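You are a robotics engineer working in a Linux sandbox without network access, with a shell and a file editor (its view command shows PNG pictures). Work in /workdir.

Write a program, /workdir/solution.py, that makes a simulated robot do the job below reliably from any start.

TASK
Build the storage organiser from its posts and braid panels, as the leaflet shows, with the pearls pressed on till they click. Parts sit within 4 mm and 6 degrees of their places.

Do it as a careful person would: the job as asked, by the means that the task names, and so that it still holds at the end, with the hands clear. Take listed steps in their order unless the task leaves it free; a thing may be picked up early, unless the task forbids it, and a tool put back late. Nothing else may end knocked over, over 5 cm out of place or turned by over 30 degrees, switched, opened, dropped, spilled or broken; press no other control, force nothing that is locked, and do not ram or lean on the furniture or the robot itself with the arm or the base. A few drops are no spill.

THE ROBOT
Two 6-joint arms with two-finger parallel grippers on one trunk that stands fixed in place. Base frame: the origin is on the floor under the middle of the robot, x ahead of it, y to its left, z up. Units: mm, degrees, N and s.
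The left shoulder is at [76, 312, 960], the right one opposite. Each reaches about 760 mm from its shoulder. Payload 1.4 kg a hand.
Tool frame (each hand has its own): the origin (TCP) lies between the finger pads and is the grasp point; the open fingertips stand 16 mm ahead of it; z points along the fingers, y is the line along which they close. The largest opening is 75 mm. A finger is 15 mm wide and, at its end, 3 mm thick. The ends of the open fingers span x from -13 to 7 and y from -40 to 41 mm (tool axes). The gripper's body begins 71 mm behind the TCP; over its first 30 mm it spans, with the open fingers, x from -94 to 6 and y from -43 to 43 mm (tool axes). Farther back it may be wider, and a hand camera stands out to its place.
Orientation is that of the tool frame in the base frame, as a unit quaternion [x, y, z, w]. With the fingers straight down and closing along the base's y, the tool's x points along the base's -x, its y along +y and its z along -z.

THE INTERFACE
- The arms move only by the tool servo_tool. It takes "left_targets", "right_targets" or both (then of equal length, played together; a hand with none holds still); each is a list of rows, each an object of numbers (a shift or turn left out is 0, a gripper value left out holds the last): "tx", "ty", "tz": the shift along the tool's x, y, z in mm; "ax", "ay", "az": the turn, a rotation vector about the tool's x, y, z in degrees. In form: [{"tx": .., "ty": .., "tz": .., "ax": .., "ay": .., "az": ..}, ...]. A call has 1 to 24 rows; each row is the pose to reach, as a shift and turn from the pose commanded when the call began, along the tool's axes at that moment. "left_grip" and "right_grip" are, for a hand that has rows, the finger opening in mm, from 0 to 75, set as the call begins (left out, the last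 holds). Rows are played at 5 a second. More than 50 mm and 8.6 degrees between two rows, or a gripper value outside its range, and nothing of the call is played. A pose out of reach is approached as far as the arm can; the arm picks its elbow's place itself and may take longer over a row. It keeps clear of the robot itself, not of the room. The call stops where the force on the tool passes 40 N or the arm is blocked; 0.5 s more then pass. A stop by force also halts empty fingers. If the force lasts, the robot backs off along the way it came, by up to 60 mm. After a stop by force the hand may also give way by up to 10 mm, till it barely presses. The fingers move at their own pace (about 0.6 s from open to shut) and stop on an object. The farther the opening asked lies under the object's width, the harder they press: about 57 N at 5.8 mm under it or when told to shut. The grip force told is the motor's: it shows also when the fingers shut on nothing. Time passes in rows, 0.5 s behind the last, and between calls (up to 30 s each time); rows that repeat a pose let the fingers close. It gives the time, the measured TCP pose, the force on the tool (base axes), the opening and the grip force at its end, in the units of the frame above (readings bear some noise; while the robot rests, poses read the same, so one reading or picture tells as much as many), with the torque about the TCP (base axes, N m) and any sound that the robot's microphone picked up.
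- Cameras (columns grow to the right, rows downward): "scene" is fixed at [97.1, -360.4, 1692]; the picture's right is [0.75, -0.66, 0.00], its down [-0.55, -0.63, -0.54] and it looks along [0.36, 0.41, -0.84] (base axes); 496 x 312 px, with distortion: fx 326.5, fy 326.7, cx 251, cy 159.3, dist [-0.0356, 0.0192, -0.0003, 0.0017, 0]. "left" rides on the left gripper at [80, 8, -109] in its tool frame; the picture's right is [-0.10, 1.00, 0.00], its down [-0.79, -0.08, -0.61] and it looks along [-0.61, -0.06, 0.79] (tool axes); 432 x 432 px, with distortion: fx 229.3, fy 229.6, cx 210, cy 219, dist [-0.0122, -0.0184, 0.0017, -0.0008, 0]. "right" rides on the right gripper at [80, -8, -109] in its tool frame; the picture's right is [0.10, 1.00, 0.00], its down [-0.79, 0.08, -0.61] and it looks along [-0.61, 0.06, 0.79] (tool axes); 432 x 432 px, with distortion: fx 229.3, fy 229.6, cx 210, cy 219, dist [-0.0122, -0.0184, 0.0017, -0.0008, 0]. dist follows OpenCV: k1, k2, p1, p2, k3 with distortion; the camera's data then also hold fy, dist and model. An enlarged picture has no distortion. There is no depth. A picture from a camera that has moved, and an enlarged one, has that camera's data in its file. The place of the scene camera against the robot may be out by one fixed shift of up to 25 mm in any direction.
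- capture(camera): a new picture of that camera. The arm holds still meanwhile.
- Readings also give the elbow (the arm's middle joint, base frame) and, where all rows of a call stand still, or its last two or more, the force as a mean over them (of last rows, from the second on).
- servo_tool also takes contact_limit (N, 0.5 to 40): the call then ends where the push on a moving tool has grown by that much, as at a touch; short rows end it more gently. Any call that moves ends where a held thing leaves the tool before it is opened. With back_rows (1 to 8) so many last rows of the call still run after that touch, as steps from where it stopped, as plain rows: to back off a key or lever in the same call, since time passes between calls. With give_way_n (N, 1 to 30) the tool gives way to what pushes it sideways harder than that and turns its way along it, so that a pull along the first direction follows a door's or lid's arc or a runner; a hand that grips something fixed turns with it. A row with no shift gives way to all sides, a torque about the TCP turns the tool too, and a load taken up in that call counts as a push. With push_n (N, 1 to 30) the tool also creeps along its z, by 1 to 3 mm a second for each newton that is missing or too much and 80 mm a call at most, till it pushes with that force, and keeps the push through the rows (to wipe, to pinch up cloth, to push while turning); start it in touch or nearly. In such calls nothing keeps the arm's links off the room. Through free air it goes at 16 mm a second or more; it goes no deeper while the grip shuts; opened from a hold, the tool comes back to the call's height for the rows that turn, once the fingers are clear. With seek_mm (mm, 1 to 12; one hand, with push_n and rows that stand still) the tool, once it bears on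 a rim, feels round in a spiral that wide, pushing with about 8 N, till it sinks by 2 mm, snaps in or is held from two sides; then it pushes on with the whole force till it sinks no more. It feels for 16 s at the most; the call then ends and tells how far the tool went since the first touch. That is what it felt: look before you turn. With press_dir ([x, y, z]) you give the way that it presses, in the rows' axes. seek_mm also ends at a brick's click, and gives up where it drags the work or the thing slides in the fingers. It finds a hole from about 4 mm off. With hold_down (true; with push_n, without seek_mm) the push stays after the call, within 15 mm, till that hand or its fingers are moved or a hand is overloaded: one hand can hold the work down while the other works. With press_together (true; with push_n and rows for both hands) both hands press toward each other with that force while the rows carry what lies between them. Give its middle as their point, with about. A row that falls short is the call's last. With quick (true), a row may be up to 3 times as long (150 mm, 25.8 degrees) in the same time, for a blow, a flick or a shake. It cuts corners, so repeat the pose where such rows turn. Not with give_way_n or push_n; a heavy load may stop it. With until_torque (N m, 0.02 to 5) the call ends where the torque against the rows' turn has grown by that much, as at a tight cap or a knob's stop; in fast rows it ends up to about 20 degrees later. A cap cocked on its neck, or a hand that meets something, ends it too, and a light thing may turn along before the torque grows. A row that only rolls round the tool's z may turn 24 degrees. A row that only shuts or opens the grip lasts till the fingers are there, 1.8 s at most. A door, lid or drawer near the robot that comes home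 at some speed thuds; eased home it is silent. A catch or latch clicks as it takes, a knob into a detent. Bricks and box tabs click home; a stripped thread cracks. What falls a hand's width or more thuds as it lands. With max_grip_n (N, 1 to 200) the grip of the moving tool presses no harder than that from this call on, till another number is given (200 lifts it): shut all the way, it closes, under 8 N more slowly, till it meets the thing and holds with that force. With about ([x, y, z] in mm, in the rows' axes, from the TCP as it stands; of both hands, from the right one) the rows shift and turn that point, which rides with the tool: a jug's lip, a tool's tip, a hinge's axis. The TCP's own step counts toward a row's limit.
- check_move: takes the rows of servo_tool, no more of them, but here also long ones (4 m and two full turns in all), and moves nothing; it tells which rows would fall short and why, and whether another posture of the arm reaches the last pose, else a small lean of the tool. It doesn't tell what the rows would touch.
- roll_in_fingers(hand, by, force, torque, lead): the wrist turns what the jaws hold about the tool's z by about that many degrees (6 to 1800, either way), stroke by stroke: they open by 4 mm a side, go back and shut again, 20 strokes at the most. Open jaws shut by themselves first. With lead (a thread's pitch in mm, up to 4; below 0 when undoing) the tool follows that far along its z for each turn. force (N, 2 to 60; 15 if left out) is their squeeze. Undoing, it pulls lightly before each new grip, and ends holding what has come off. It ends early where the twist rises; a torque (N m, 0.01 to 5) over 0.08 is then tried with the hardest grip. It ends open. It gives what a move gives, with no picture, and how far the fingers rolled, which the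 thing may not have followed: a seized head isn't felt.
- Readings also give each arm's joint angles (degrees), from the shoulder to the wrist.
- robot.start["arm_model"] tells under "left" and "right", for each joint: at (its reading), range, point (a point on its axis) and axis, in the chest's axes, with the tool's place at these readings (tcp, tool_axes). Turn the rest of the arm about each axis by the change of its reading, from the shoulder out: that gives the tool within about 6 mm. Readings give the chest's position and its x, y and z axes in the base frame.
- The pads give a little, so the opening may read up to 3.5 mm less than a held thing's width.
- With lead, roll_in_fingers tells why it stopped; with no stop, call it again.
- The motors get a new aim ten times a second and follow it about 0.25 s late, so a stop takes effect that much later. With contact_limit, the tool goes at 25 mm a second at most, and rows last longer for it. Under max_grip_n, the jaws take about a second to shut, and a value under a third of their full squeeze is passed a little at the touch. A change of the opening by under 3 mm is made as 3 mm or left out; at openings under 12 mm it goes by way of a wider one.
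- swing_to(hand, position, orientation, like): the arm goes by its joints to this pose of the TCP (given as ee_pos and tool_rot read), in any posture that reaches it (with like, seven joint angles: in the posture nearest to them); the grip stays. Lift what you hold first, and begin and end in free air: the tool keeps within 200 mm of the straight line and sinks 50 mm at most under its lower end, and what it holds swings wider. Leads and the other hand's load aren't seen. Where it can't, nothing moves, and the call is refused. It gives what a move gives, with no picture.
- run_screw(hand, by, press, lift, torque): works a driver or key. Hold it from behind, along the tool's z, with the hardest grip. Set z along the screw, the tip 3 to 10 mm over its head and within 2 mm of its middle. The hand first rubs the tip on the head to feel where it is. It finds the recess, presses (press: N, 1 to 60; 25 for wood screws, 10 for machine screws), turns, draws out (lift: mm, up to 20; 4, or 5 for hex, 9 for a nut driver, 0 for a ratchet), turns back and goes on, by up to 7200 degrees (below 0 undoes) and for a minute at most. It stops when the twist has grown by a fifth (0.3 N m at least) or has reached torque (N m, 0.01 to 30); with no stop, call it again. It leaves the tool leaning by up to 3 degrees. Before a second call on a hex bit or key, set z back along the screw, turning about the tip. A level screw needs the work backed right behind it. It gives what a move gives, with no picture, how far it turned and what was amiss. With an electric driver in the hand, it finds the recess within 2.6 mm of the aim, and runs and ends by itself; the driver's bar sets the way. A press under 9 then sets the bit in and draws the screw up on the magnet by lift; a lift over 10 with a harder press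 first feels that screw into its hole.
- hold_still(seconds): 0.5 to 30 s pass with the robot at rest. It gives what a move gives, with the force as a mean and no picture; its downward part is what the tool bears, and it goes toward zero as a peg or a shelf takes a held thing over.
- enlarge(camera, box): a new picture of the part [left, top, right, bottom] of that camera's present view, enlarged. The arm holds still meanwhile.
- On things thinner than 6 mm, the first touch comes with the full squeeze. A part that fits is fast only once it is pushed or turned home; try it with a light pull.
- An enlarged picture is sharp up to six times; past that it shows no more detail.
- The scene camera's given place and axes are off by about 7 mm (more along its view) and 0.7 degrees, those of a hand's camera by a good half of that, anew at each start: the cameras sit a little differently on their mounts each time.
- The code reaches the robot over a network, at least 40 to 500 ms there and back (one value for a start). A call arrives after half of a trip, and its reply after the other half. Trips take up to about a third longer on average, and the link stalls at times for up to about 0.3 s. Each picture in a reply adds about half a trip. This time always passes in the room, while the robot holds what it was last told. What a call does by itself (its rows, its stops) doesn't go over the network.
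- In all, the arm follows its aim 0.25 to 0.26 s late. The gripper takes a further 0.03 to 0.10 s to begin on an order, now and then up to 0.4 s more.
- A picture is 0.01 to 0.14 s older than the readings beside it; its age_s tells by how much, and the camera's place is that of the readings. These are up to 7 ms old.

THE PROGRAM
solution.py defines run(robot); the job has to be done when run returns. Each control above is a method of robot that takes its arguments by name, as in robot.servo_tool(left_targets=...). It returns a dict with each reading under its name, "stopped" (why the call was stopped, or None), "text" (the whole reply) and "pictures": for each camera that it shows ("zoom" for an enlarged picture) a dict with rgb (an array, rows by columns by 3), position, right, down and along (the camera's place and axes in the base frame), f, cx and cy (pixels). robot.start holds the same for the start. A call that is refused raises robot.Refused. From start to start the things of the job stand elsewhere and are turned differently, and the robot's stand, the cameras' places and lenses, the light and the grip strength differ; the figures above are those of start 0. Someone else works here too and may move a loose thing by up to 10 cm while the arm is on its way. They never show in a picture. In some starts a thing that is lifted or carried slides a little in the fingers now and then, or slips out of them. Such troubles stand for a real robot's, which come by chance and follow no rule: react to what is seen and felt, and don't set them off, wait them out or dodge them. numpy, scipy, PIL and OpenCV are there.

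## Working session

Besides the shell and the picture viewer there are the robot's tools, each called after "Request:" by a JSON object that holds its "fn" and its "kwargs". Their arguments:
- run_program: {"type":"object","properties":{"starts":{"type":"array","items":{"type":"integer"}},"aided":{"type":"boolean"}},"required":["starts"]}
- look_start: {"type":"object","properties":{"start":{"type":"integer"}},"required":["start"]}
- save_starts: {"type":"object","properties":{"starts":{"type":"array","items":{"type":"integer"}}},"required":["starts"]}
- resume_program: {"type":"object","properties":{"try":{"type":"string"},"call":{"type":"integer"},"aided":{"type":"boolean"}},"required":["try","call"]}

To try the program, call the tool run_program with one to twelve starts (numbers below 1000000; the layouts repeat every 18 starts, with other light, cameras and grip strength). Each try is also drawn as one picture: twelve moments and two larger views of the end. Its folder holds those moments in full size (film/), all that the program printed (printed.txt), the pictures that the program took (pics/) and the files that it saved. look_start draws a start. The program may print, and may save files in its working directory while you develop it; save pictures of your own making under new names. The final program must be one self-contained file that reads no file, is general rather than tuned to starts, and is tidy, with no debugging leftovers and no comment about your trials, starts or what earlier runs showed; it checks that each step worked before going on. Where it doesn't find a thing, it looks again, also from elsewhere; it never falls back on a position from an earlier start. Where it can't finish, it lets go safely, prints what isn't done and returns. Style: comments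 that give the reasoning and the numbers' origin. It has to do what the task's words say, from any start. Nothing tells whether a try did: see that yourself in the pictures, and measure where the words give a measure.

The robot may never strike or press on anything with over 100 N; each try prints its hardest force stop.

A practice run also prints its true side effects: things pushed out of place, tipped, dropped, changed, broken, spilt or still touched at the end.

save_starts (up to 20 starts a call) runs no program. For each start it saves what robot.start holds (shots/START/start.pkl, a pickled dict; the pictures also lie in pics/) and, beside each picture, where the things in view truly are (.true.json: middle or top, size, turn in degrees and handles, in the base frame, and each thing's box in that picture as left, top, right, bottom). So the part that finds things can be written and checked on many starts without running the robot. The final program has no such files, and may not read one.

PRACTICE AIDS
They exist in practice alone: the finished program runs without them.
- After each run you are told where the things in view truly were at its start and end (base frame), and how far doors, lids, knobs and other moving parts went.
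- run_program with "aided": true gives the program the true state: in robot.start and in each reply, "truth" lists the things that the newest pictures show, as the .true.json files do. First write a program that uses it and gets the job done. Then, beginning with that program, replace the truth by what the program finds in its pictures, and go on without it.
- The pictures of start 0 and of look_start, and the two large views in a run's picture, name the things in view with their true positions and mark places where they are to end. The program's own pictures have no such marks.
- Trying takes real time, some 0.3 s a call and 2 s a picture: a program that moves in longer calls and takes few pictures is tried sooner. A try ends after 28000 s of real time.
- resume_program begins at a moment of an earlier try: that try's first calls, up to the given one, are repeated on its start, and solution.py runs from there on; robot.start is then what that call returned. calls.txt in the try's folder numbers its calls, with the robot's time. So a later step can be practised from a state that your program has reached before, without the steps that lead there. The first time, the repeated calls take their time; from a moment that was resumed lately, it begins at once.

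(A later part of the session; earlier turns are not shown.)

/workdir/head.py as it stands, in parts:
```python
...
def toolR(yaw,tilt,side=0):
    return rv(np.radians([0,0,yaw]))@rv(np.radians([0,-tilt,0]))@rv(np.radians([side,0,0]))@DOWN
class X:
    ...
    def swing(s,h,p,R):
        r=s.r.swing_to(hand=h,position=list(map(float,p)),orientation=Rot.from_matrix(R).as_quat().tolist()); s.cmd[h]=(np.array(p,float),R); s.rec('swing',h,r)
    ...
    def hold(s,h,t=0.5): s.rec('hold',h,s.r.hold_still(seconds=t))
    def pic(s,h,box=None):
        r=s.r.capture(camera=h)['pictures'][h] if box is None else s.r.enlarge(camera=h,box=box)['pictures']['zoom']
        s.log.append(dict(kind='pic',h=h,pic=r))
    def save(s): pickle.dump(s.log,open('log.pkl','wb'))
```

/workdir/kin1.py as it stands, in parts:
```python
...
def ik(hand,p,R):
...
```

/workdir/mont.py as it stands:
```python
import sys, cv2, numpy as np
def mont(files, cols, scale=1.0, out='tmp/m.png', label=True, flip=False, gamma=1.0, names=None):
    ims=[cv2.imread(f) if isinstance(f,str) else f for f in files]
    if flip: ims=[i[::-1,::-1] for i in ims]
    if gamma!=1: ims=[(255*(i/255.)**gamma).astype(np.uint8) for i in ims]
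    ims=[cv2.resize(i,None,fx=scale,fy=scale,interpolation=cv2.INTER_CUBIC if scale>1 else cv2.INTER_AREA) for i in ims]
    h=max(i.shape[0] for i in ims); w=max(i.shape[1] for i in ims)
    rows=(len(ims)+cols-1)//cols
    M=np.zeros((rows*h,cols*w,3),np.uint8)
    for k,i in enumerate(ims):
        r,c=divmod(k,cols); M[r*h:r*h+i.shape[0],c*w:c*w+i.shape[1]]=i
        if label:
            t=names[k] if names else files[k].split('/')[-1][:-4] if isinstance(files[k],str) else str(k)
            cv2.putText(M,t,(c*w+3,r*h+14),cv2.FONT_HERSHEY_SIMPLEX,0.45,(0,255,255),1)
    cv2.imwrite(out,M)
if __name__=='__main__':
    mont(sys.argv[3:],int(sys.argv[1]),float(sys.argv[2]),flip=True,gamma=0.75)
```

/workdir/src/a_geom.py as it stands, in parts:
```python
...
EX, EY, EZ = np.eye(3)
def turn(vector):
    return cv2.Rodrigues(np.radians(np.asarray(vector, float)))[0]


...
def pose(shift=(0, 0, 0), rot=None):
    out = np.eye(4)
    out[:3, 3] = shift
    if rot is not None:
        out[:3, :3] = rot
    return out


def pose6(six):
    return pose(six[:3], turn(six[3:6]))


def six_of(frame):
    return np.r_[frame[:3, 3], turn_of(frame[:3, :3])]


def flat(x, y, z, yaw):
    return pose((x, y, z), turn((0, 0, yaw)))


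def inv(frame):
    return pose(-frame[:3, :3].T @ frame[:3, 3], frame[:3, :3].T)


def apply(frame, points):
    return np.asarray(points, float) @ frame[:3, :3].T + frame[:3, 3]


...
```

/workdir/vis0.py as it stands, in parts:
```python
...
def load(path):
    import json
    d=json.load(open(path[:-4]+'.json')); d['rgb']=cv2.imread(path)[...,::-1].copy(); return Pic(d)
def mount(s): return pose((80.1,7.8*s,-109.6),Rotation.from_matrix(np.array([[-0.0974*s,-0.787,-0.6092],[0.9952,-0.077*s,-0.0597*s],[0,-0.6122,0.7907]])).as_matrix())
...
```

View /workdir/tmp/m.png

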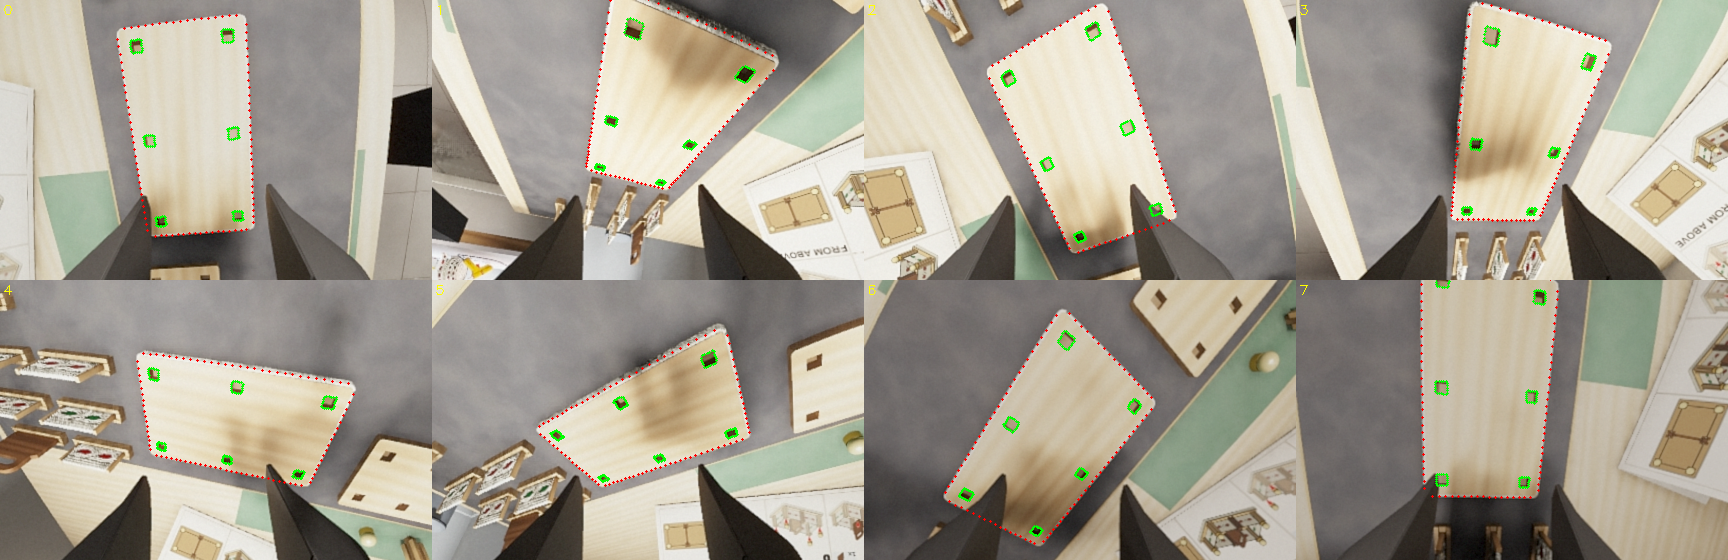

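```bash
cd /workdir; cat > tmp/c1.py <<'E'
import sys; sys.path.insert(0,'/workdir')
from vis0 import *
from kin1 import ik
np.set_printoptions(precision=2,suppress=True,linewidth=200)
OUT=pickle.load(open('tmp/calib.pkl','rb'))
def chain(s,q):
    ax=[-s*EZ,EY,EY,EY,s*EZ,-s*EX]; pt=np.array([(60,0,960),(80,0,960),(80,0,1224),(325,0,1284),(399,0,1284),(399,0,1284)])+[0,300*s,0]
    T=np.eye(4); A=[];P=[];Ts=[]
    for a,p,v in zip(ax,pt,q-[0,0,90,0,90,0]):
        A.append(T[:3,:3]@a);P.append(apply(T,p)); R=turn(a*v); T=T@pose(p-R@p,R); Ts.append(T)
    return T@pose((565.3,300*s,1240),turn((0,90,0))),np.array(A),np.array(P),Ts
def grav(s,q):
    T,A,P,Ts=chain(s,q)
    com=[(1,(80,0,1092),1.2),(2,(200,0,1270),1.0),(3,(380,0,1300),0.45),(4,(420,0,1284),0.4),(5,(480,0,1280),0.7)]
    tau=np.zeros(6)
    for k,c,m in com:
        c=apply(Ts[k],np.array(c)+[0,300*s,0])
        for j in range(k+1): tau[j]+=A[j]@np.cross(c-P[j],[0,0,-9.81*m])/1000
    return tau
if __name__=='__main__':
  for (f,h),rows in OUT.items():
    s=1 if h=='left' else -1; b={'0':(500,0),'7':(400,-50),'8':(500,50)}[f[-1]]
    rows=[r for r in rows if r['n']>0.72*r['tot']]
    Tq=[r['pic'].read@inv(mount(s)) for r in rows]; Q=np.array([ik(h,T[:3,3],T[:3,:3]) for T in Tq])
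    print(f,h,'q diff',(Q-[r['q'] for r in rows]).mean(0),(Q-[r['q'] for r in rows]).std(0))
    G=np.array([grav(s,q) for q in Q]); true=[flat(*b,765,0)@inv(r['B']) for r in rows]
    E=np.array([six_of(inv(T)@t@inv(mount(s))) for T,t in zip(Tq,true)]); print('   raw tool err',E.mean(0),E.std(0))
    dirs=np.sign(np.diff(np.r_[Q[:1],Q],axis=0))
    for name,use in (('off',[1]*12+[0]*12+[0]*6),('+grav',[1]*18+[0]*6+[0]*6),('+back',[1]*24+[0]*6),('+root',[1]*18+[0]*6+[1]*6)):
        use=np.array(use)
        def res(x,raw=False):
            x=x*use; out=[]
            for q,g,t,d,r in zip(Q,G,true,dirs,rows):
                cam=pose((60,300*s,960))@pose6(x[24:30])@pose((-60,-300*s,-960))@chain(s,q+x[:6]+x[12:18]*g+x[18:24]*d)[0]@pose6(x[6:12])@mount(s)
                e=six_of(inv(r['B'])@inv(cam)@flat(*b,765,0)); out.append(e if raw else e/[.3,.3,.3,.1,.1,.1])
            return np.array(out) if raw else np.r_[np.ravel(out),x/np.r_[[3]*6,[3]*3,[.3]*3,[2]*6,[.5]*6,[3]*3,[.5]*3]]
        x=least_squares(res,np.zeros(30),loss='soft_l1',max_nfev=12).x*use
        print('  ',name,res(x,True).std(0),'off',x[:6],'m',x[6:12],'g',x[12:18],'b',x[18:24] if use[18] else x[24:])
E
python3 tmp/c1.py
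```

```text
006_start0 left q diff [ 0.01 -0.08  0.18 -0.09 -0.04 -0.03] [0.03 0.1  0.17 0.11 0.03 0.04]
   raw tool err [-1.44  3.14  0.51  0.55 -0.26  0.53] [1.37 0.96 1.25 0.4  0.72 0.09]
   off [0.74 0.74 0.64 0.14 0.14 0.11] off [-0.44  0.17  0.58 -0.71 -1.12 -0.95] m [-1.73  2.3  -2.82  0.05 -0.58 -0.01] g [-0.  0.  0.  0. -0. -0.] b [0. 0. 0. 0. 0. 0.]
   +grav [0.56 0.73 0.66 0.14 0.11 0.09] off [-0.46 -0.26  1.09 -0.5  -1.15 -0.96] m [-1.72  2.21 -0.27 -0.01 -0.55 -0.  ] g [-0.    0.01 -0.09  0.08  1.04  1.21] b [ 0.  0.  0. -0.  0. -0.]
   +back [0.51 0.68 0.32 0.13 0.11 0.09] off [-0.46 -0.58  0.44 -0.49 -1.14 -0.91] m [-1.48  2.17 -0.54  0.   -0.57  0.04] g [-0.    0.05  0.01  0.17  0.6   0.71] b [ 0.02 -0.    0.16  0.14 -0.11 -0.05]
   +root [0.42 0.67 0.59 0.11 0.1  0.1 ] off [-0.61 -0.15 -1.04 -0.22 -1.28 -1.08] m [-2.03  2.31 -1.68  0.01 -0.49 -0.  ] g [-0.   -0.02  0.15 -0.13 -0.05  0.58] b [-2.78 -0.13 -0.57  0.6   0.6   0.02]
006_start0 right q diff [ 0.03  0.09 -0.23  0.17  0.03  0.08] [0.04 0.09 0.17 0.11 0.02 0.04]
   raw tool err [ 7.23  0.33  5.82 -0.14  2.26 -0.6 ] [6.27 4.44 3.24 2.66 1.23 0.93]
   off [1.67 1.77 1.51 0.5  0.46 0.19] off [-1.27  1.27 -0.45  1.93 -1.78 -0.2 ] m [ 1.83  2.38 -0.07 -0.24  0.64 -1.85] g [ 0.  0.  0. -0. -0. -0.] b [ 0.  0.  0. -0.  0. -0.]
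   +grav [3.29 2.53 2.81 0.58 0.47 0.21] off [-0.55  0.01 -0.01  0.74 -0.97 -0.53] m [ 0.36  0.31 -0.12 -0.54  0.72 -0.74] g [-0.    0.05  0.2   0.43 -0.02 -0.  ] b [ 0.  0. -0.  0. -0. -0.]
   +back [4.71 3.63 4.19 0.4  0.33 0.2 ] off [ 0.11 -0.    0.07  0.16 -0.29 -0.13] m [ 0.05  0.03 -0.02 -0.14  0.23 -0.15] g [ 0.   -0.02  0.4   0.08 -0.03  0.  ] b [ 0.02 -0.05 -0.06 -0.01 -0.    0.01]
   +root [1.62 1.68 2.   0.87 0.76 0.27] off [-0.58  0.1  -0.15  1.65 -1.72 -0.53] m [ 0.73  1.04 -0.26 -0.74  1.06 -1.26] g [ 0.    0.11 -0.07  0.94  0.03 -0.01] b [ 0.58  0.07  0.36 -0.15  0.03 -0.55]
006_start7 left q diff [-0.02 -0.02  0.09 -0.02 -0.01 -0.03] [0.04 0.05 0.1  0.04 0.03 0.04]
   raw tool err [ 4.15 -7.2  -6.22  2.13 -2.17 -4.75] [5.8  5.43 2.56 2.08 1.63 0.69]
   off [2.86 2.88 2.22 0.25 0.33 0.16] off [ 1.13 -3.02  4.35 -4.71  0.12  2.77] m [ 3.28  1.15 -1.71  0.57 -0.35 -3.01] g [ 0. -0.  0.  0.  0.  0.] b [ 0.  0. -0.  0.  0. -0.]
   +grav [2.89 2.35 1.73 0.46 0.47 0.19] off [ 0.51 -0.47  0.03 -0.98 -1.12  2.81] m [ 0.45  0.06 -0.03  0.7  -0.83 -2.82] g [-0.   -0.02 -0.02 -0.26  0.46 -0.  ] b [ 0.  0. -0.  0. -0. -0.]
   +back [3.23 2.69 1.89 0.77 0.29 0.2 ] off [ 0.64 -0.05 -0.03 -0.19 -0.58  0.37] m [ 0.06 -0.05  0.02  0.28 -0.09 -0.32] g [-0.   -0.   -0.21 -0.06  0.02 -0.  ] b [-0.02  0.01  0.04 -0.09 -0.12  0.  ]
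   +root [2.46 1.85 1.67 0.49 0.53 0.22] off [ 0.79 -1.8   0.23 -2.32  0.2   3.11] m [ 1.1   0.67 -0.29  0.95 -0.56 -3.49] g [-0.    0.05  0.29 -0.69  1.58  0.01] b [-1.47  0.81 -0.49  0.   -0.77 -0.71]
006_start7 right q diff [-0.    0.06 -0.18  0.13 -0.05 -0.01] [0.04 0.04 0.06 0.05 0.03 0.04]
   raw tool err [ 0.78  5.38 -1.19 -0.68 -1.48  0.72] [3.22 2.03 1.46 1.74 0.75 0.42]
   off [1.59 0.97 1.21 0.2  0.3  0.1 ] off [ 0.82 -1.23  2.74 -3.57  0.86  1.7 ] m [ 0.6   1.68 -4.95 -0.42 -0.07 -0.11] g [0. 0. 0. 0. 0. 0.] b [ 0.  0. -0. -0.  0.  0.]
   +grav [1.99 2.29 0.55 0.33 0.26 0.2 ] off [ 0.28 -0.08 -0.05 -0.37 -0.05  0.63] m [-0.01  0.27 -0.   -0.64 -0.4   0.42] g [-0.    0.04 -0.14  0.15  0.13  0.  ] b [ 0. -0. -0. -0.  0.  0.]
   +back [0.84 0.82 0.85 0.34 0.14 0.12] off [ 0.89 -2.65  0.28 -2.78  0.9   1.61] m [ 0.65  1.77 -0.5  -0.45 -0.03  0.05] g [ 0.    0.1   0.41 -0.07  1.71  0.02] b [ 0.02 -0.07 -0.14 -0.1  -0.07 -0.04]
   +root [0.91 0.88 0.95 0.25 0.38 0.19] off [ 0.41 -1.39 -0.02 -2.12  0.36  1.2 ] m [ 0.57  0.87 -0.28 -0.89 -0.15  0.45] g [-0.    0.06  0.23  0.64  1.38  0.01] b [-1.09 -0.43 -0.3  -0.5  -0.52  0.37]
006_start8 left q diff [-0.01  0.02  0.01 -0.09  0.05  0.03] [0.03 0.06 0.09 0.06 0.03 0.03]
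   raw tool err [ 8.04  7.73  1.03 -1.77  1.68 -0.57] [6.46 3.25 2.31 2.1  2.01 1.01]
   off [1.76 1.39 2.2  0.2  0.14 0.14] off [-0.71  2.48 -3.29  4.42  0.75 -0.17] m [ 6.54  1.23 -2.66 -0.01 -0.05 -0.16] g [ 0.  0.  0.  0. -0. -0.] b [ 0.  0.  0.  0. -0.  0.]
   +grav [3.05 4.38 1.63 0.44 0.35 0.18] off [-0.63 -0.02  0.09  0.33  0.37  0.05] m [ 0.03  0.05 -0.05 -0.31  0.24 -0.08] g [-0.   -0.1   0.51  0.14  0.   -0.  ] b [ 0.  0. -0. -0.  0.  0.]
   +back [3.14 4.73 1.54 0.37 0.3  0.14] off [-0.4  -0.01  0.1   0.21  0.21  0.09] m [ 0.01  0.03 -0.03 -0.16  0.09 -0.11] g [ 0.   -0.11  0.53  0.09  0.   -0.  ] b [ 0.   -0.01 -0.01  0.04  0.01  0.02]
   +root [3.22 4.64 1.45 0.39 0.33 0.14] off [-0.24 -0.01  0.1   0.21  0.11  0.07] m [ 0.02  0.03 -0.02 -0.16  0.13 -0.09] g [ 0.   -0.11  0.54  0.09 -0.01 -0.  ] b [ 0.    0.02  0.03  0.06 -0.06  0.24]
006_start8 right q diff [-0.02 -0.07  0.07 -0.04  0.01 -0.09] [0.03 0.08 0.14 0.08 0.03 0.04]
   raw tool err [ 3.9  -7.51  3.13  0.85  0.92 -1.43] [3.44 1.69 1.63 1.05 1.   0.52]
   off [1.03 0.92 1.22 0.11 0.18 0.16] off [-0.36  1.71 -1.59  1.61  0.22 -1.8 ] m [ 2.49 -2.89 -3.51  0.22 -0.02  0.  ] g [-0.  0.  0.  0.  0.  0.] b [ 0.  0.  0.  0. -0.  0.]
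   +grav [2.15 1.43 1.11 0.27 0.36 0.2 ] off [-0.54 -0.05  0.03  0.75  0.02 -1.23] m [ 0.4  -0.61 -0.16  0.49  0.25 -0.72] g [0.   0.04 0.04 0.16 0.14 0.  ] b [-0.  0. -0.  0. -0.  0.]
   +back [2.01 1.48 0.77 0.23 0.38 0.18] off [-0.53 -0.22  0.06  0.86  0.09 -1.23] m [ 0.5  -0.65 -0.2   0.51  0.22 -0.69] g [0.   0.05 0.01 0.24 0.06 0.  ] b [ 0.02 -0.12 -0.02  0.03 -0.16  0.02]
   +root [1.21 1.12 0.8  0.11 0.3  0.15] off [-0.26  0.59 -0.1   1.21 -0.45 -1.65] m [ 1.61 -1.84 -0.42  0.42  0.   -0.08] g [ 0.   -0.01 -0.08  0.21  0.54  0.  ] b [ 0.69  0.31  0.34 -0.69 -0.08 -0.21]
```

```bash
cd /workdir; cat > tmp/c2.py <<'E'
import sys; sys.path.insert(0,'/workdir'); sys.path.insert(0,'/workdir/tmp')
from c1 import *
for (f,h),rows in OUT.items():
    s=1 if h=='left' else -1; b={'0':(500,0),'7':(400,-50),'8':(500,50)}[f[-1]]
    rows=[r for r in rows if r['n']>0.72*r['tot']]
    Tq=[r['pic'].read@inv(mount(s)) for r in rows]; Q=np.array([ik(h,T[:3,3],T[:3,:3]) for T in Tq])
    G=np.array([grav(s,q) for q in Q]); dirs=np.sign(np.diff(np.r_[Q[:1],Q],axis=0))
    Wt=[np.linalg.cholesky(np.linalg.inv(r['C']+np.diag([.3]*3+[.04]*3)**2)).T for r in rows]
    print(f,h)
    sig=np.r_[[3]*6,[3]*3,[.3]*3,[1]*6,[.5]*6,[3]*3,[.5]*3,[.02]*6,0.02]
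    for name,blocks in (('off',[]),('grav',[2]),('back',[3]),('root',[4]),('gain',[5]),('scale',[6]),('grav+back',[2,3]),('all',[2,3,4,5,6])):
        use=np.zeros(37); use[:12]=1
        for k in blocks: use[6*k:6*k+6]=1
        ix=np.flatnonzero(use)
        def res(y,raw=False):
            x=np.zeros(37); x[ix]=y; out=[]
            for q,g,d,r,W in zip(Q,G,dirs,rows,Wt):
                cam=pose((60,300*s,960))@pose6(x[24:30])@pose((-60,-300*s,-960))@chain(s,q+x[:6]+x[12:18]*g+x[18:24]*d+x[30:36]*(q-[0,30,90,40,90,0]))[0]@pose6(x[6:12])@mount(s)
                B=r['B'].copy(); B[:3,3]*=1+x[36]
                e=six_of(inv(B)@inv(cam)@flat(*b,765,0)); out.append(e if raw else W@e)
            return np.array(out) if raw else np.ravel(out)
        y=np.zeros(len(ix))
        for _ in range(4):
            r=res(y); J=np.array([(res(y+1e-4*d)-r)/1e-4 for d in np.eye(len(y))]).T
            y-=np.linalg.solve(J.T@J+np.diag(1/sig[ix]**2),J.T@r+y/sig[ix]**2)
        print('  %9s chi %.2f'%(name,res(y).std()),res(y,True).std(0),y if name in('off','grav+back') else y[12:]*(100 if name in('gain','scale') else 1) if name!='all' else '')
E
python3 tmp/c2.py
```

```text
006_start0 left
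        off chi 1.91 [0.67 0.72 0.63 0.14 0.17 0.1 ] [-0.45  0.31  0.41 -0.6  -1.16 -0.92 -1.8   2.16 -3.24 -0.02 -0.59 -0.01]
       grav chi 1.75 [0.54 0.72 0.65 0.13 0.14 0.09] [ 0.    0.02 -0.04  0.1   0.88  1.11]
       back chi 1.56 [0.51 0.62 0.41 0.12 0.15 0.1 ] [ 0.   -0.    0.11  0.11 -0.11 -0.04]
       root chi 1.61 [0.45 0.66 0.6  0.11 0.11 0.1 ] [-1.62 -0.35 -1.52  0.57  0.53  0.02]
       gain chi 1.59 [0.44 0.69 0.62 0.1  0.14 0.07] [ 0.85 -0.51 -0.7  -0.49 -0.57 -0.12]
      scale chi 1.87 [0.65 0.68 0.61 0.14 0.17 0.1 ] [-0.9]
  grav+back chi 1.39 [0.47 0.6  0.31 0.11 0.12 0.09] [-0.45 -0.62  0.88 -0.5  -1.15 -0.94 -1.77  2.16 -0.78 -0.02 -0.58 -0.01  0.    0.05 -0.07  0.23  0.59  1.    0.01 -0.04  0.09  0.09 -0.08 -0.04]
        all chi 1.13 [0.44 0.49 0.24 0.1  0.09 0.06] 
006_start0 right
        off chi 3.38 [1.02 1.32 1.3  0.22 0.29 0.16] [-1.43  2.18 -2.5   3.46 -1.85 -2.17  4.3   6.41  1.85  0.03  0.16 -0.07]
       grav chi 2.67 [0.81 1.18 0.71 0.26 0.25 0.15] [ 0.   -0.16  0.34  0.53 -0.09 -0.6 ]
       back chi 2.59 [0.97 0.98 0.79 0.21 0.24 0.13] [-0.01 -0.08  0.04 -0.12 -0.13 -0.07]
       root chi 2.04 [0.62 1.08 0.4  0.11 0.15 0.13] [12.48 -2.34 -6.64 -0.73  0.01 -0.01]
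       gain chi 2.58 [0.75 1.14 0.71 0.25 0.25 0.15] [-0.31 -0.88  0.48 -1.2  -0.16 -0.03]
      scale chi 3.35 [0.98 1.32 1.29 0.22 0.29 0.16] [1.]
  grav+back chi 2.20 [0.62 0.84 0.62 0.25 0.24 0.13] [-1.43  3.75 -4.44  4.18 -1.9  -2.17  4.73  5.85  2.85  0.01 -0.04 -0.07  0.   -0.08  0.07  0.85 -0.29 -0.93 -0.02 -0.04  0.04 -0.08 -0.16 -0.06]
        all chi 1.55 [0.49 0.78 0.3  0.08 0.14 0.1 ] 
006_start7 left
        off chi 5.34 [2.1  2.1  1.69 0.35 0.42 0.18] [  1.05  -1.55   4.14  -5.42  -0.11   5.71   2.43   3.05 -12.6    0.65  -0.59  -0.08]
       grav chi 3.76 [1.35 1.5  0.63 0.48 0.26 0.16] [ 0.    0.27 -0.53  0.23  3.5   2.42]
       back chi 4.70 [1.78 1.83 1.72 0.35 0.32 0.16] [ 0.06 -0.18 -0.35 -0.08 -0.19 -0.08]
       root chi 1.93 [0.76 0.71 0.44 0.12 0.13 0.14] [-16.99   6.73  -0.44   0.89   0.04  -0.01]
       gain chi 3.08 [1.03 0.97 0.89 0.32 0.26 0.17] [ 2.24 -2.2  -4.81 -2.96 -2.03 -0.11]
      scale chi 5.34 [2.12 2.09 1.7  0.35 0.42 0.18] [0.43]
  grav+back chi 3.37 [1.24 1.33 0.49 0.43 0.23 0.16] [ 1.08 -6.58 10.39 -5.52 -0.15  5.66  1.87  2.2  -2.92  0.16 -0.4  -0.07  0.    0.29 -0.95  0.84  2.86  2.53  0.06 -0.25 -0.22 -0.03 -0.11 -0.06]
        all chi 1.41 [0.62 0.54 0.2  0.08 0.08 0.1 ] 
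006_start7 right
        off chi 3.12 [1.28 0.93 1.16 0.22 0.3  0.11] [ 0.73 -0.88  2.29 -3.2   0.74  1.53  0.82  2.34 -5.57 -0.43 -0.18 -0.  ]
       grav chi 2.25 [0.65 0.71 0.54 0.33 0.2  0.1 ] [ 0.    0.13  0.21 -0.02  2.03 -0.06]
       back chi 2.69 [0.99 0.92 1.05 0.23 0.2  0.11] [-0.01 -0.1  -0.23 -0.11 -0.14 -0.02]
       root chi 1.55 [0.54 0.54 0.36 0.15 0.23 0.11] [-8.12 -1.78 -1.84 -0.42 -0.21  0.01]
       gain chi 1.90 [0.59 0.63 0.52 0.24 0.25 0.11] [ 0.98 -1.32 -2.69 -2.2  -0.99 -0.08]
      scale chi 3.12 [1.28 0.94 1.16 0.22 0.3  0.11] [0.18]
  grav+back chi 2.11 [0.56 0.75 0.49 0.31 0.16 0.1 ] [ 0.78 -2.68  3.46 -3.03  0.82  1.55  0.36  2.67 -1.95 -0.47 -0.01 -0.    0.    0.11 -0.16  0.11  1.69 -0.22 -0.   -0.09 -0.12 -0.1  -0.06 -0.02]
        all chi 1.22 [0.33 0.46 0.24 0.17 0.16 0.09] 
006_start8 left
        off chi 4.39 [1.28 1.28 2.15 0.24 0.21 0.16] [-0.78  2.1  -2.46  3.71  0.67 -0.19  6.36  1.31 -3.04 -0.12  0.02 -0.01]
       grav chi 2.81 [0.64 0.95 0.9  0.35 0.15 0.16] [ 0.   -0.17  0.35 -0.02 -1.43  0.64]
       back chi 3.77 [1.23 1.01 1.72 0.29 0.17 0.17] [ 0.02 -0.18 -0.02 -0.05  0.14 -0.03]
       root chi 1.65 [0.36 0.72 0.62 0.12 0.12 0.11] [12.62 -0.73 -4.78  0.49 -0.27  0.  ]
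       gain chi 2.44 [0.55 0.9  0.95 0.3  0.17 0.15] [-0.06  1.43  3.07  1.25  0.89 -0.1 ]
      scale chi 4.35 [1.33 1.2  2.11 0.25 0.21 0.16] [1.27]
  grav+back chi 2.64 [0.69 0.81 0.76 0.34 0.16 0.17] [-0.76  4.52 -6.05  4.13  0.64 -0.14  6.85  2.06 -5.74 -0.07 -0.18 -0.01  0.   -0.14  0.46  0.   -1.28  0.35 -0.02 -0.03  0.07  0.02  0.   -0.03]
        all chi 1.37 [0.37 0.68 0.39 0.11 0.09 0.08] 
006_start8 right
        off chi 2.81 [0.94 0.91 1.15 0.13 0.22 0.16] [-0.41  1.71 -1.44  1.4   0.08 -1.87  2.24 -3.05 -3.85  0.29  0.01  0.  ]
       grav chi 2.45 [0.87 0.91 0.92 0.14 0.19 0.16] [ 0.   -0.08  0.31  0.22 -0.09  0.47]
       back chi 2.27 [0.84 0.74 0.68 0.14 0.19 0.14] [ 0.   -0.11 -0.04 -0.08 -0.12 -0.02]
       root chi 2.11 [0.75 0.87 0.75 0.09 0.15 0.14] [ 4.62  3.32 -4.89 -0.7  -0.04 -0.01]
       gain chi 2.38 [0.81 0.9  0.93 0.15 0.21 0.14] [ 0.48  0.25  0.76 -0.55  0.06 -0.1 ]
      scale chi 2.81 [0.94 0.91 1.15 0.13 0.22 0.16] [0.28]
  grav+back chi 2.00 [0.62 0.71 0.59 0.16 0.18 0.15] [-0.36  2.91 -2.44  1.67  0.22 -1.81  2.57 -3.57 -4.2   0.19 -0.01  0.01  0.   -0.06  0.04  0.37 -0.89  0.18 -0.   -0.08  0.   -0.   -0.18 -0.03]
        all chi 1.48 [0.53 0.6  0.3  0.13 0.14 0.1 ] 
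```

```bash
cd /workdir
(cat head.py; cat <<'E'
def run(robot):
    x=X(robot); h='left'
    def look(h,target,yaw,tilt,dist,zoom,a=22):
        s=1 if h=='left' else -1
        R=toolR(yaw,tilt); a=np.radians(a); d=R@np.array([-np.sin(a),0,np.cos(a)])
        p=np.array(target)-d*dist-R@np.array([80,8*s,-109])
        x.swing(h,p+[0,0,70],R); x.rows(h,[(p+[0,0,70-14*i],R) for i in range(1,6)]); x.hold(h)
        c=robot.capture(camera=h)['pictures'][h]
        for t,z in zoom:
            v=np.array(t)-c['position']; u=c['cx']+c['f']*(v@c['right'])/(v@c['along']); w=c['cy']+c['f']*(v@c['down'])/(v@c['along'])
            k=216/z; u=np.clip(u,k,432-k); w=np.clip(w,k,432-k)
            x.pic(h,[int(u-k),int(w-k),int(u+k),int(w+k)])
        x.rows(h,[(p+[0,0,20*i],R) for i in range(1,6)])
    look(h,(426,285,800),10,48,150,[((426,285,790),1.5),((426,285,758),4),((426,285,825),4)],a=32)
    look(h,(426,285,827),-13,-15,130,[((426,285,827),4)],a=15)
    look(h,(550,411,835),36,35,150,[((550,411,830),4)],a=30)
    look(h,(501,348,761),33,25,190,[((501,348,761),5)],a=25)
    look(h,(655,250,755),0,40,200,[((655,250,755),5)],a=30)
    look(h,(450,100,765),0,0,160,[((450,100,765),5)],a=15)
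    x.swing(h,(300,400,960),toolR(0,0))
    h='right'
    look(h,(450,-210,800),-85,20,170,[((450,-210,790),2.5)],a=25)
    look(h,(450,-210,790),0,40,160,[((450,-210,785),1.6)],a=25)
    x.save()
E
) > solution.py
```

```text
(no output)
```

Request:
{"fn": "run_program", "kwargs": {"starts": [0]}}

```text
start 0: the program crashed; ended at 8 s after 9 calls; force stops 0; side effects: none; picture: runs/007_start0/film.png
truly, at the start (base frame, mm): organiser base middle [500.0, 0.0, 757.0], turned -90.0 degrees; corner post middle [550.0, 411.0, 792.0], turned 36.0 degrees; corner post middle [649.0, 318.0, 783.0], turned -102.0 degrees; dark post middle [426.0, 285.0, 788.0], turned -13.0 degrees; dark post middle [504.0, 392.0, 788.0], turned -25.0 degrees; corner post middle [331.0, 265.0, 792.0], turned 146.0 degrees; corner post middle [611.0, 387.0, 792.0], turned 40.0 degrees; braid panel middle [580.0, -210.0, 780.0], turned -90.0 degrees; braid panel middle [515.0, -335.0, 780.0], turned -90.0 degrees; braid panel middle [450.0, -210.0, 780.0], turned -90.0 degrees; braid panel middle [385.0, -335.0, 780.0], turned -90.0 degrees; braid panel middle [450.0, -335.0, 780.0], turned -90.0 degrees; braid panel middle [515.0, -210.0, 780.0], turned -90.0 degrees; handle divider middle [580.0, -335.0, 803.0], turned -90.0 degrees; pearl finial middle [441.0, 429.0, 761.0], turned 15.0 degrees; pearl finial middle [501.0, 348.0, 761.0], turned 123.0 degrees
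truly, at the end (base frame, mm): organiser base middle [500.0, 0.0, 757.0], turned -90.0 degrees; corner post middle [550.0, 411.0, 792.0], turned 36.0 degrees; corner post middle [649.0, 318.0, 783.0], turned -102.0 degrees; dark post middle [426.0, 285.0, 788.0], turned -13.0 degrees; dark post middle [504.0, 392.0, 788.0], turned -25.0 degrees; corner post middle [331.0, 265.0, 792.0], turned 146.0 degrees; corner post middle [611.0, 387.0, 792.0], turned 40.0 degrees; braid panel middle [580.0, -210.0, 780.0], turned -90.0 degrees; braid panel middle [515.0, -335.0, 780.0], turned -90.0 degrees; braid panel middle [450.0, -210.0, 780.0], turned -90.0 degrees; braid panel middle [385.0, -335.0, 780.0], turned -90.0 degrees; braid panel middle [450.0, -335.0, 780.0], turned -90.0 degrees; braid panel middle [515.0, -210.0, 780.0], turned -90.0 degrees; handle divider middle [580.0, -335.0, 803.0], turned -90.0 degrees; pearl finial middle [441.0, 429.0, 761.0], turned 15.0 degrees; pearl finial middle [501.0, 348.0, 761.0], turned 123.0 degrees
Traceback (most recent call last):
  File "solution.py", line 37, in run
    look(h,(426,285,827),-13,-15,130,[((426,285,827),4)],a=15)
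    ~~~~^^^^^^^^^^^^^^^^^^^^^^^^^^^^^^^^^^^^^^^^^^^^^^^^^^^^^^
  File "solution.py", line 29, in look
    x.swing(h,p+[0,0,70],R); x.rows(h,[(p+[0,0,70-14*i],R) for i in range(1,6)]); x.hold(h)
    ~~~~~~~^^^^^^^^^^^^^^^^
  File "solution.py", line 13, in swing
    r=s.r.swing_to(hand=h,position=list(map(float,p)),orientation=Rot.from_matrix(R).as_quat().tolist()); s.cmd[h]=(np.array(p,float),R); s.rec('swing',h,r)
Refused: it found no way there; nothing moved
```

```bash
cd /workdir; python3 mont.py 4 1.1 runs/007_start0/pics/*zoom.png; ls runs/007_start0/pics/*zoom.png | wc -l
```

```text
3
```

View /workdir/tmp/m.png

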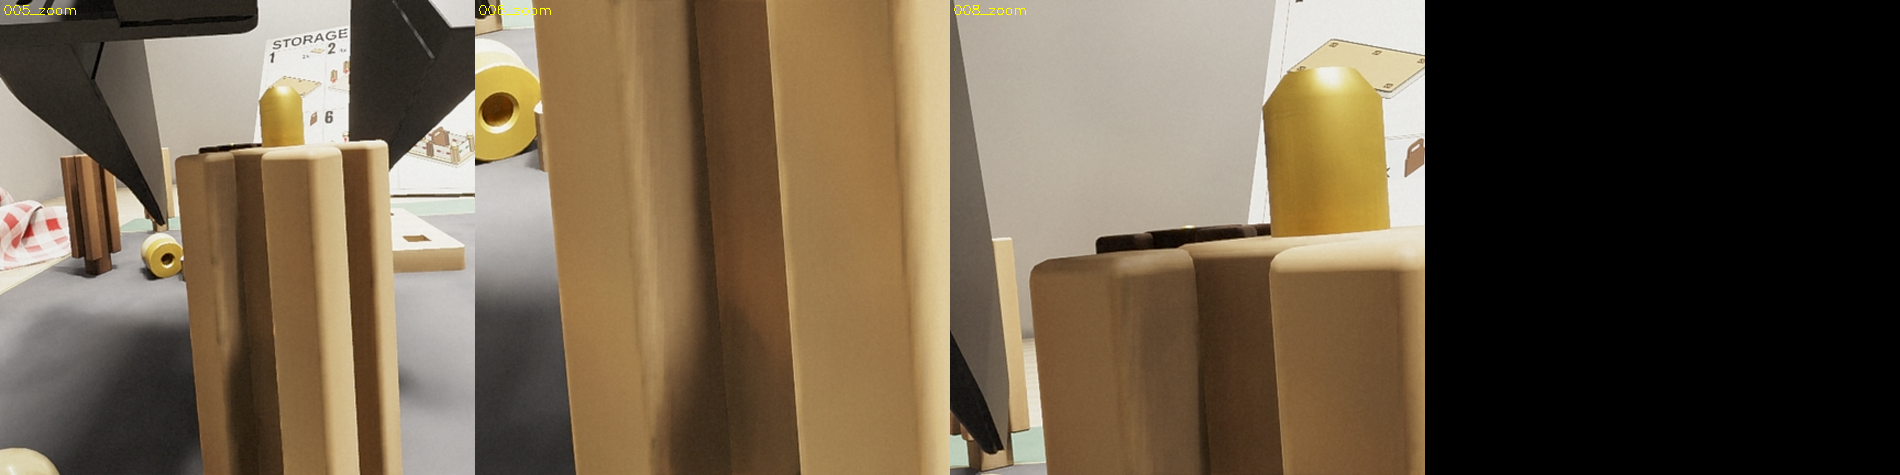

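```bash
cd /workdir; python3 - <<'E'
s=open('solution.py').read()
a=s.index("    look(h,(426,285,800)"); b=s.index("    x.save()")
s=s[:a]+'''    def L(*a,**k):
        try: look(*a,**k)
        except robot.Refused as e: print('refused',a[1])
    L(h,(426,285,800),50,45,150,[((426,285,790),1.5),((426,285,758),4),((426,285,825),4)],a=32)
    L(h,(426,285,827),-13,-5,130,[((426,285,827),4)],a=20)
    L(h,(331,265,835),-34,0,130,[((331,265,830),4)],a=25)
    L(h,(334,325,761),-38,20,170,[((334,325,761),5)],a=25)
    L(h,(655,250,755),0,40,200,[((655,250,755),5)],a=30)
    L(h,(450,100,765),0,0,160,[((450,100,765),5)],a=15)
    x.swing(h,(300,400,960),toolR(0,0))
    h='right'
    L(h,(450,-210,800),80,20,170,[((450,-210,790),2.5)],a=25)
    L(h,(450,-210,790),0,40,160,[((450,-210,785),1.6)],a=25)
'''+s[b:]
s=s.replace("70-14*i","40-8*i").replace("[0,0,70]","[0,0,40]").replace("20*i","8*i")
open('solution.py','w').write(s)
E
```

```text
(no output)
```

Request:
{"fn": "run_program", "kwargs": {"starts": [0]}}

```text
start 0: the program ran to its end; ended at 56 s after 51 calls; force stops 0; side effects: none; picture: runs/008_start0/film.png
truly, at the start (base frame, mm): organiser base middle [500.0, 0.0, 757.0], turned -90.0 degrees; corner post middle [550.0, 411.0, 792.0], turned 36.0 degrees; corner post middle [649.0, 318.0, 783.0], turned -102.0 degrees; dark post middle [426.0, 285.0, 788.0], turned -13.0 degrees; dark post middle [504.0, 392.0, 788.0], turned -25.0 degrees; corner post middle [331.0, 265.0, 792.0], turned 146.0 degrees; corner post middle [611.0, 387.0, 792.0], turned 40.0 degrees; braid panel middle [580.0, -210.0, 780.0], turned -90.0 degrees; braid panel middle [515.0, -335.0, 780.0], turned -90.0 degrees; braid panel middle [450.0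, -210.0, 780.0], turned -90.0 degrees; braid panel middle [385.0, -335.0, 780.0], turned -90.0 degrees; braid panel middle [450.0, -335.0, 780.0], turned -90.0 degrees; braid panel middle [515.0, -210.0, 780.0], turned -90.0 degrees; handle divider middle [580.0, -335.0, 803.0], turned -90.0 degrees; pearl finial middle [441.0, 429.0, 761.0], turned 15.0 degrees; pearl finial middle [501.0, 348.0, 761.0], turned 123.0 degrees
truly, at the end (base frame, mm): organiser base middle [500.0, 0.0, 757.0], turned -90.0 degrees; corner post middle [550.0, 411.0, 792.0], turned 36.0 degrees; corner post middle [649.0, 318.0, 783.0], turned -102.0 degrees; dark post middle [426.0, 285.0, 788.0], turned -13.0 degrees; dark post middle [504.0, 392.0, 788.0], turned -25.0 degrees; corner post middle [331.0, 265.0, 792.0], turned 146.0 degrees; corner post middle [611.0, 387.0, 792.0], turned 41.0 degrees; braid panel middle [580.0, -210.0, 780.0], turned -90.0 degrees; braid panel middle [515.0, -335.0, 780.0], turned -90.0 degrees; braid panel middle [452.0, -210.0, 780.0], turned -90.0 degrees; braid panel middle [385.0, -335.0, 780.0], turned -90.0 degrees; braid panel middle [450.0, -335.0, 780.0], turned -90.0 degrees; braid panel middle [515.0, -210.0, 780.0], turned -90.0 degrees; handle divider middle [580.0, -335.0, 803.0], turned -90.0 degrees; pearl finial middle [441.0, 429.0, 761.0], turned 15.0 degrees; pearl finial middle [501.0, 348.0, 761.0], turned 123.0 degrees
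```

```bash
cd /workdir; python3 mont.py 4 1.1 runs/008_start0/pics/*zoom.png
```

```text
(no output)
```

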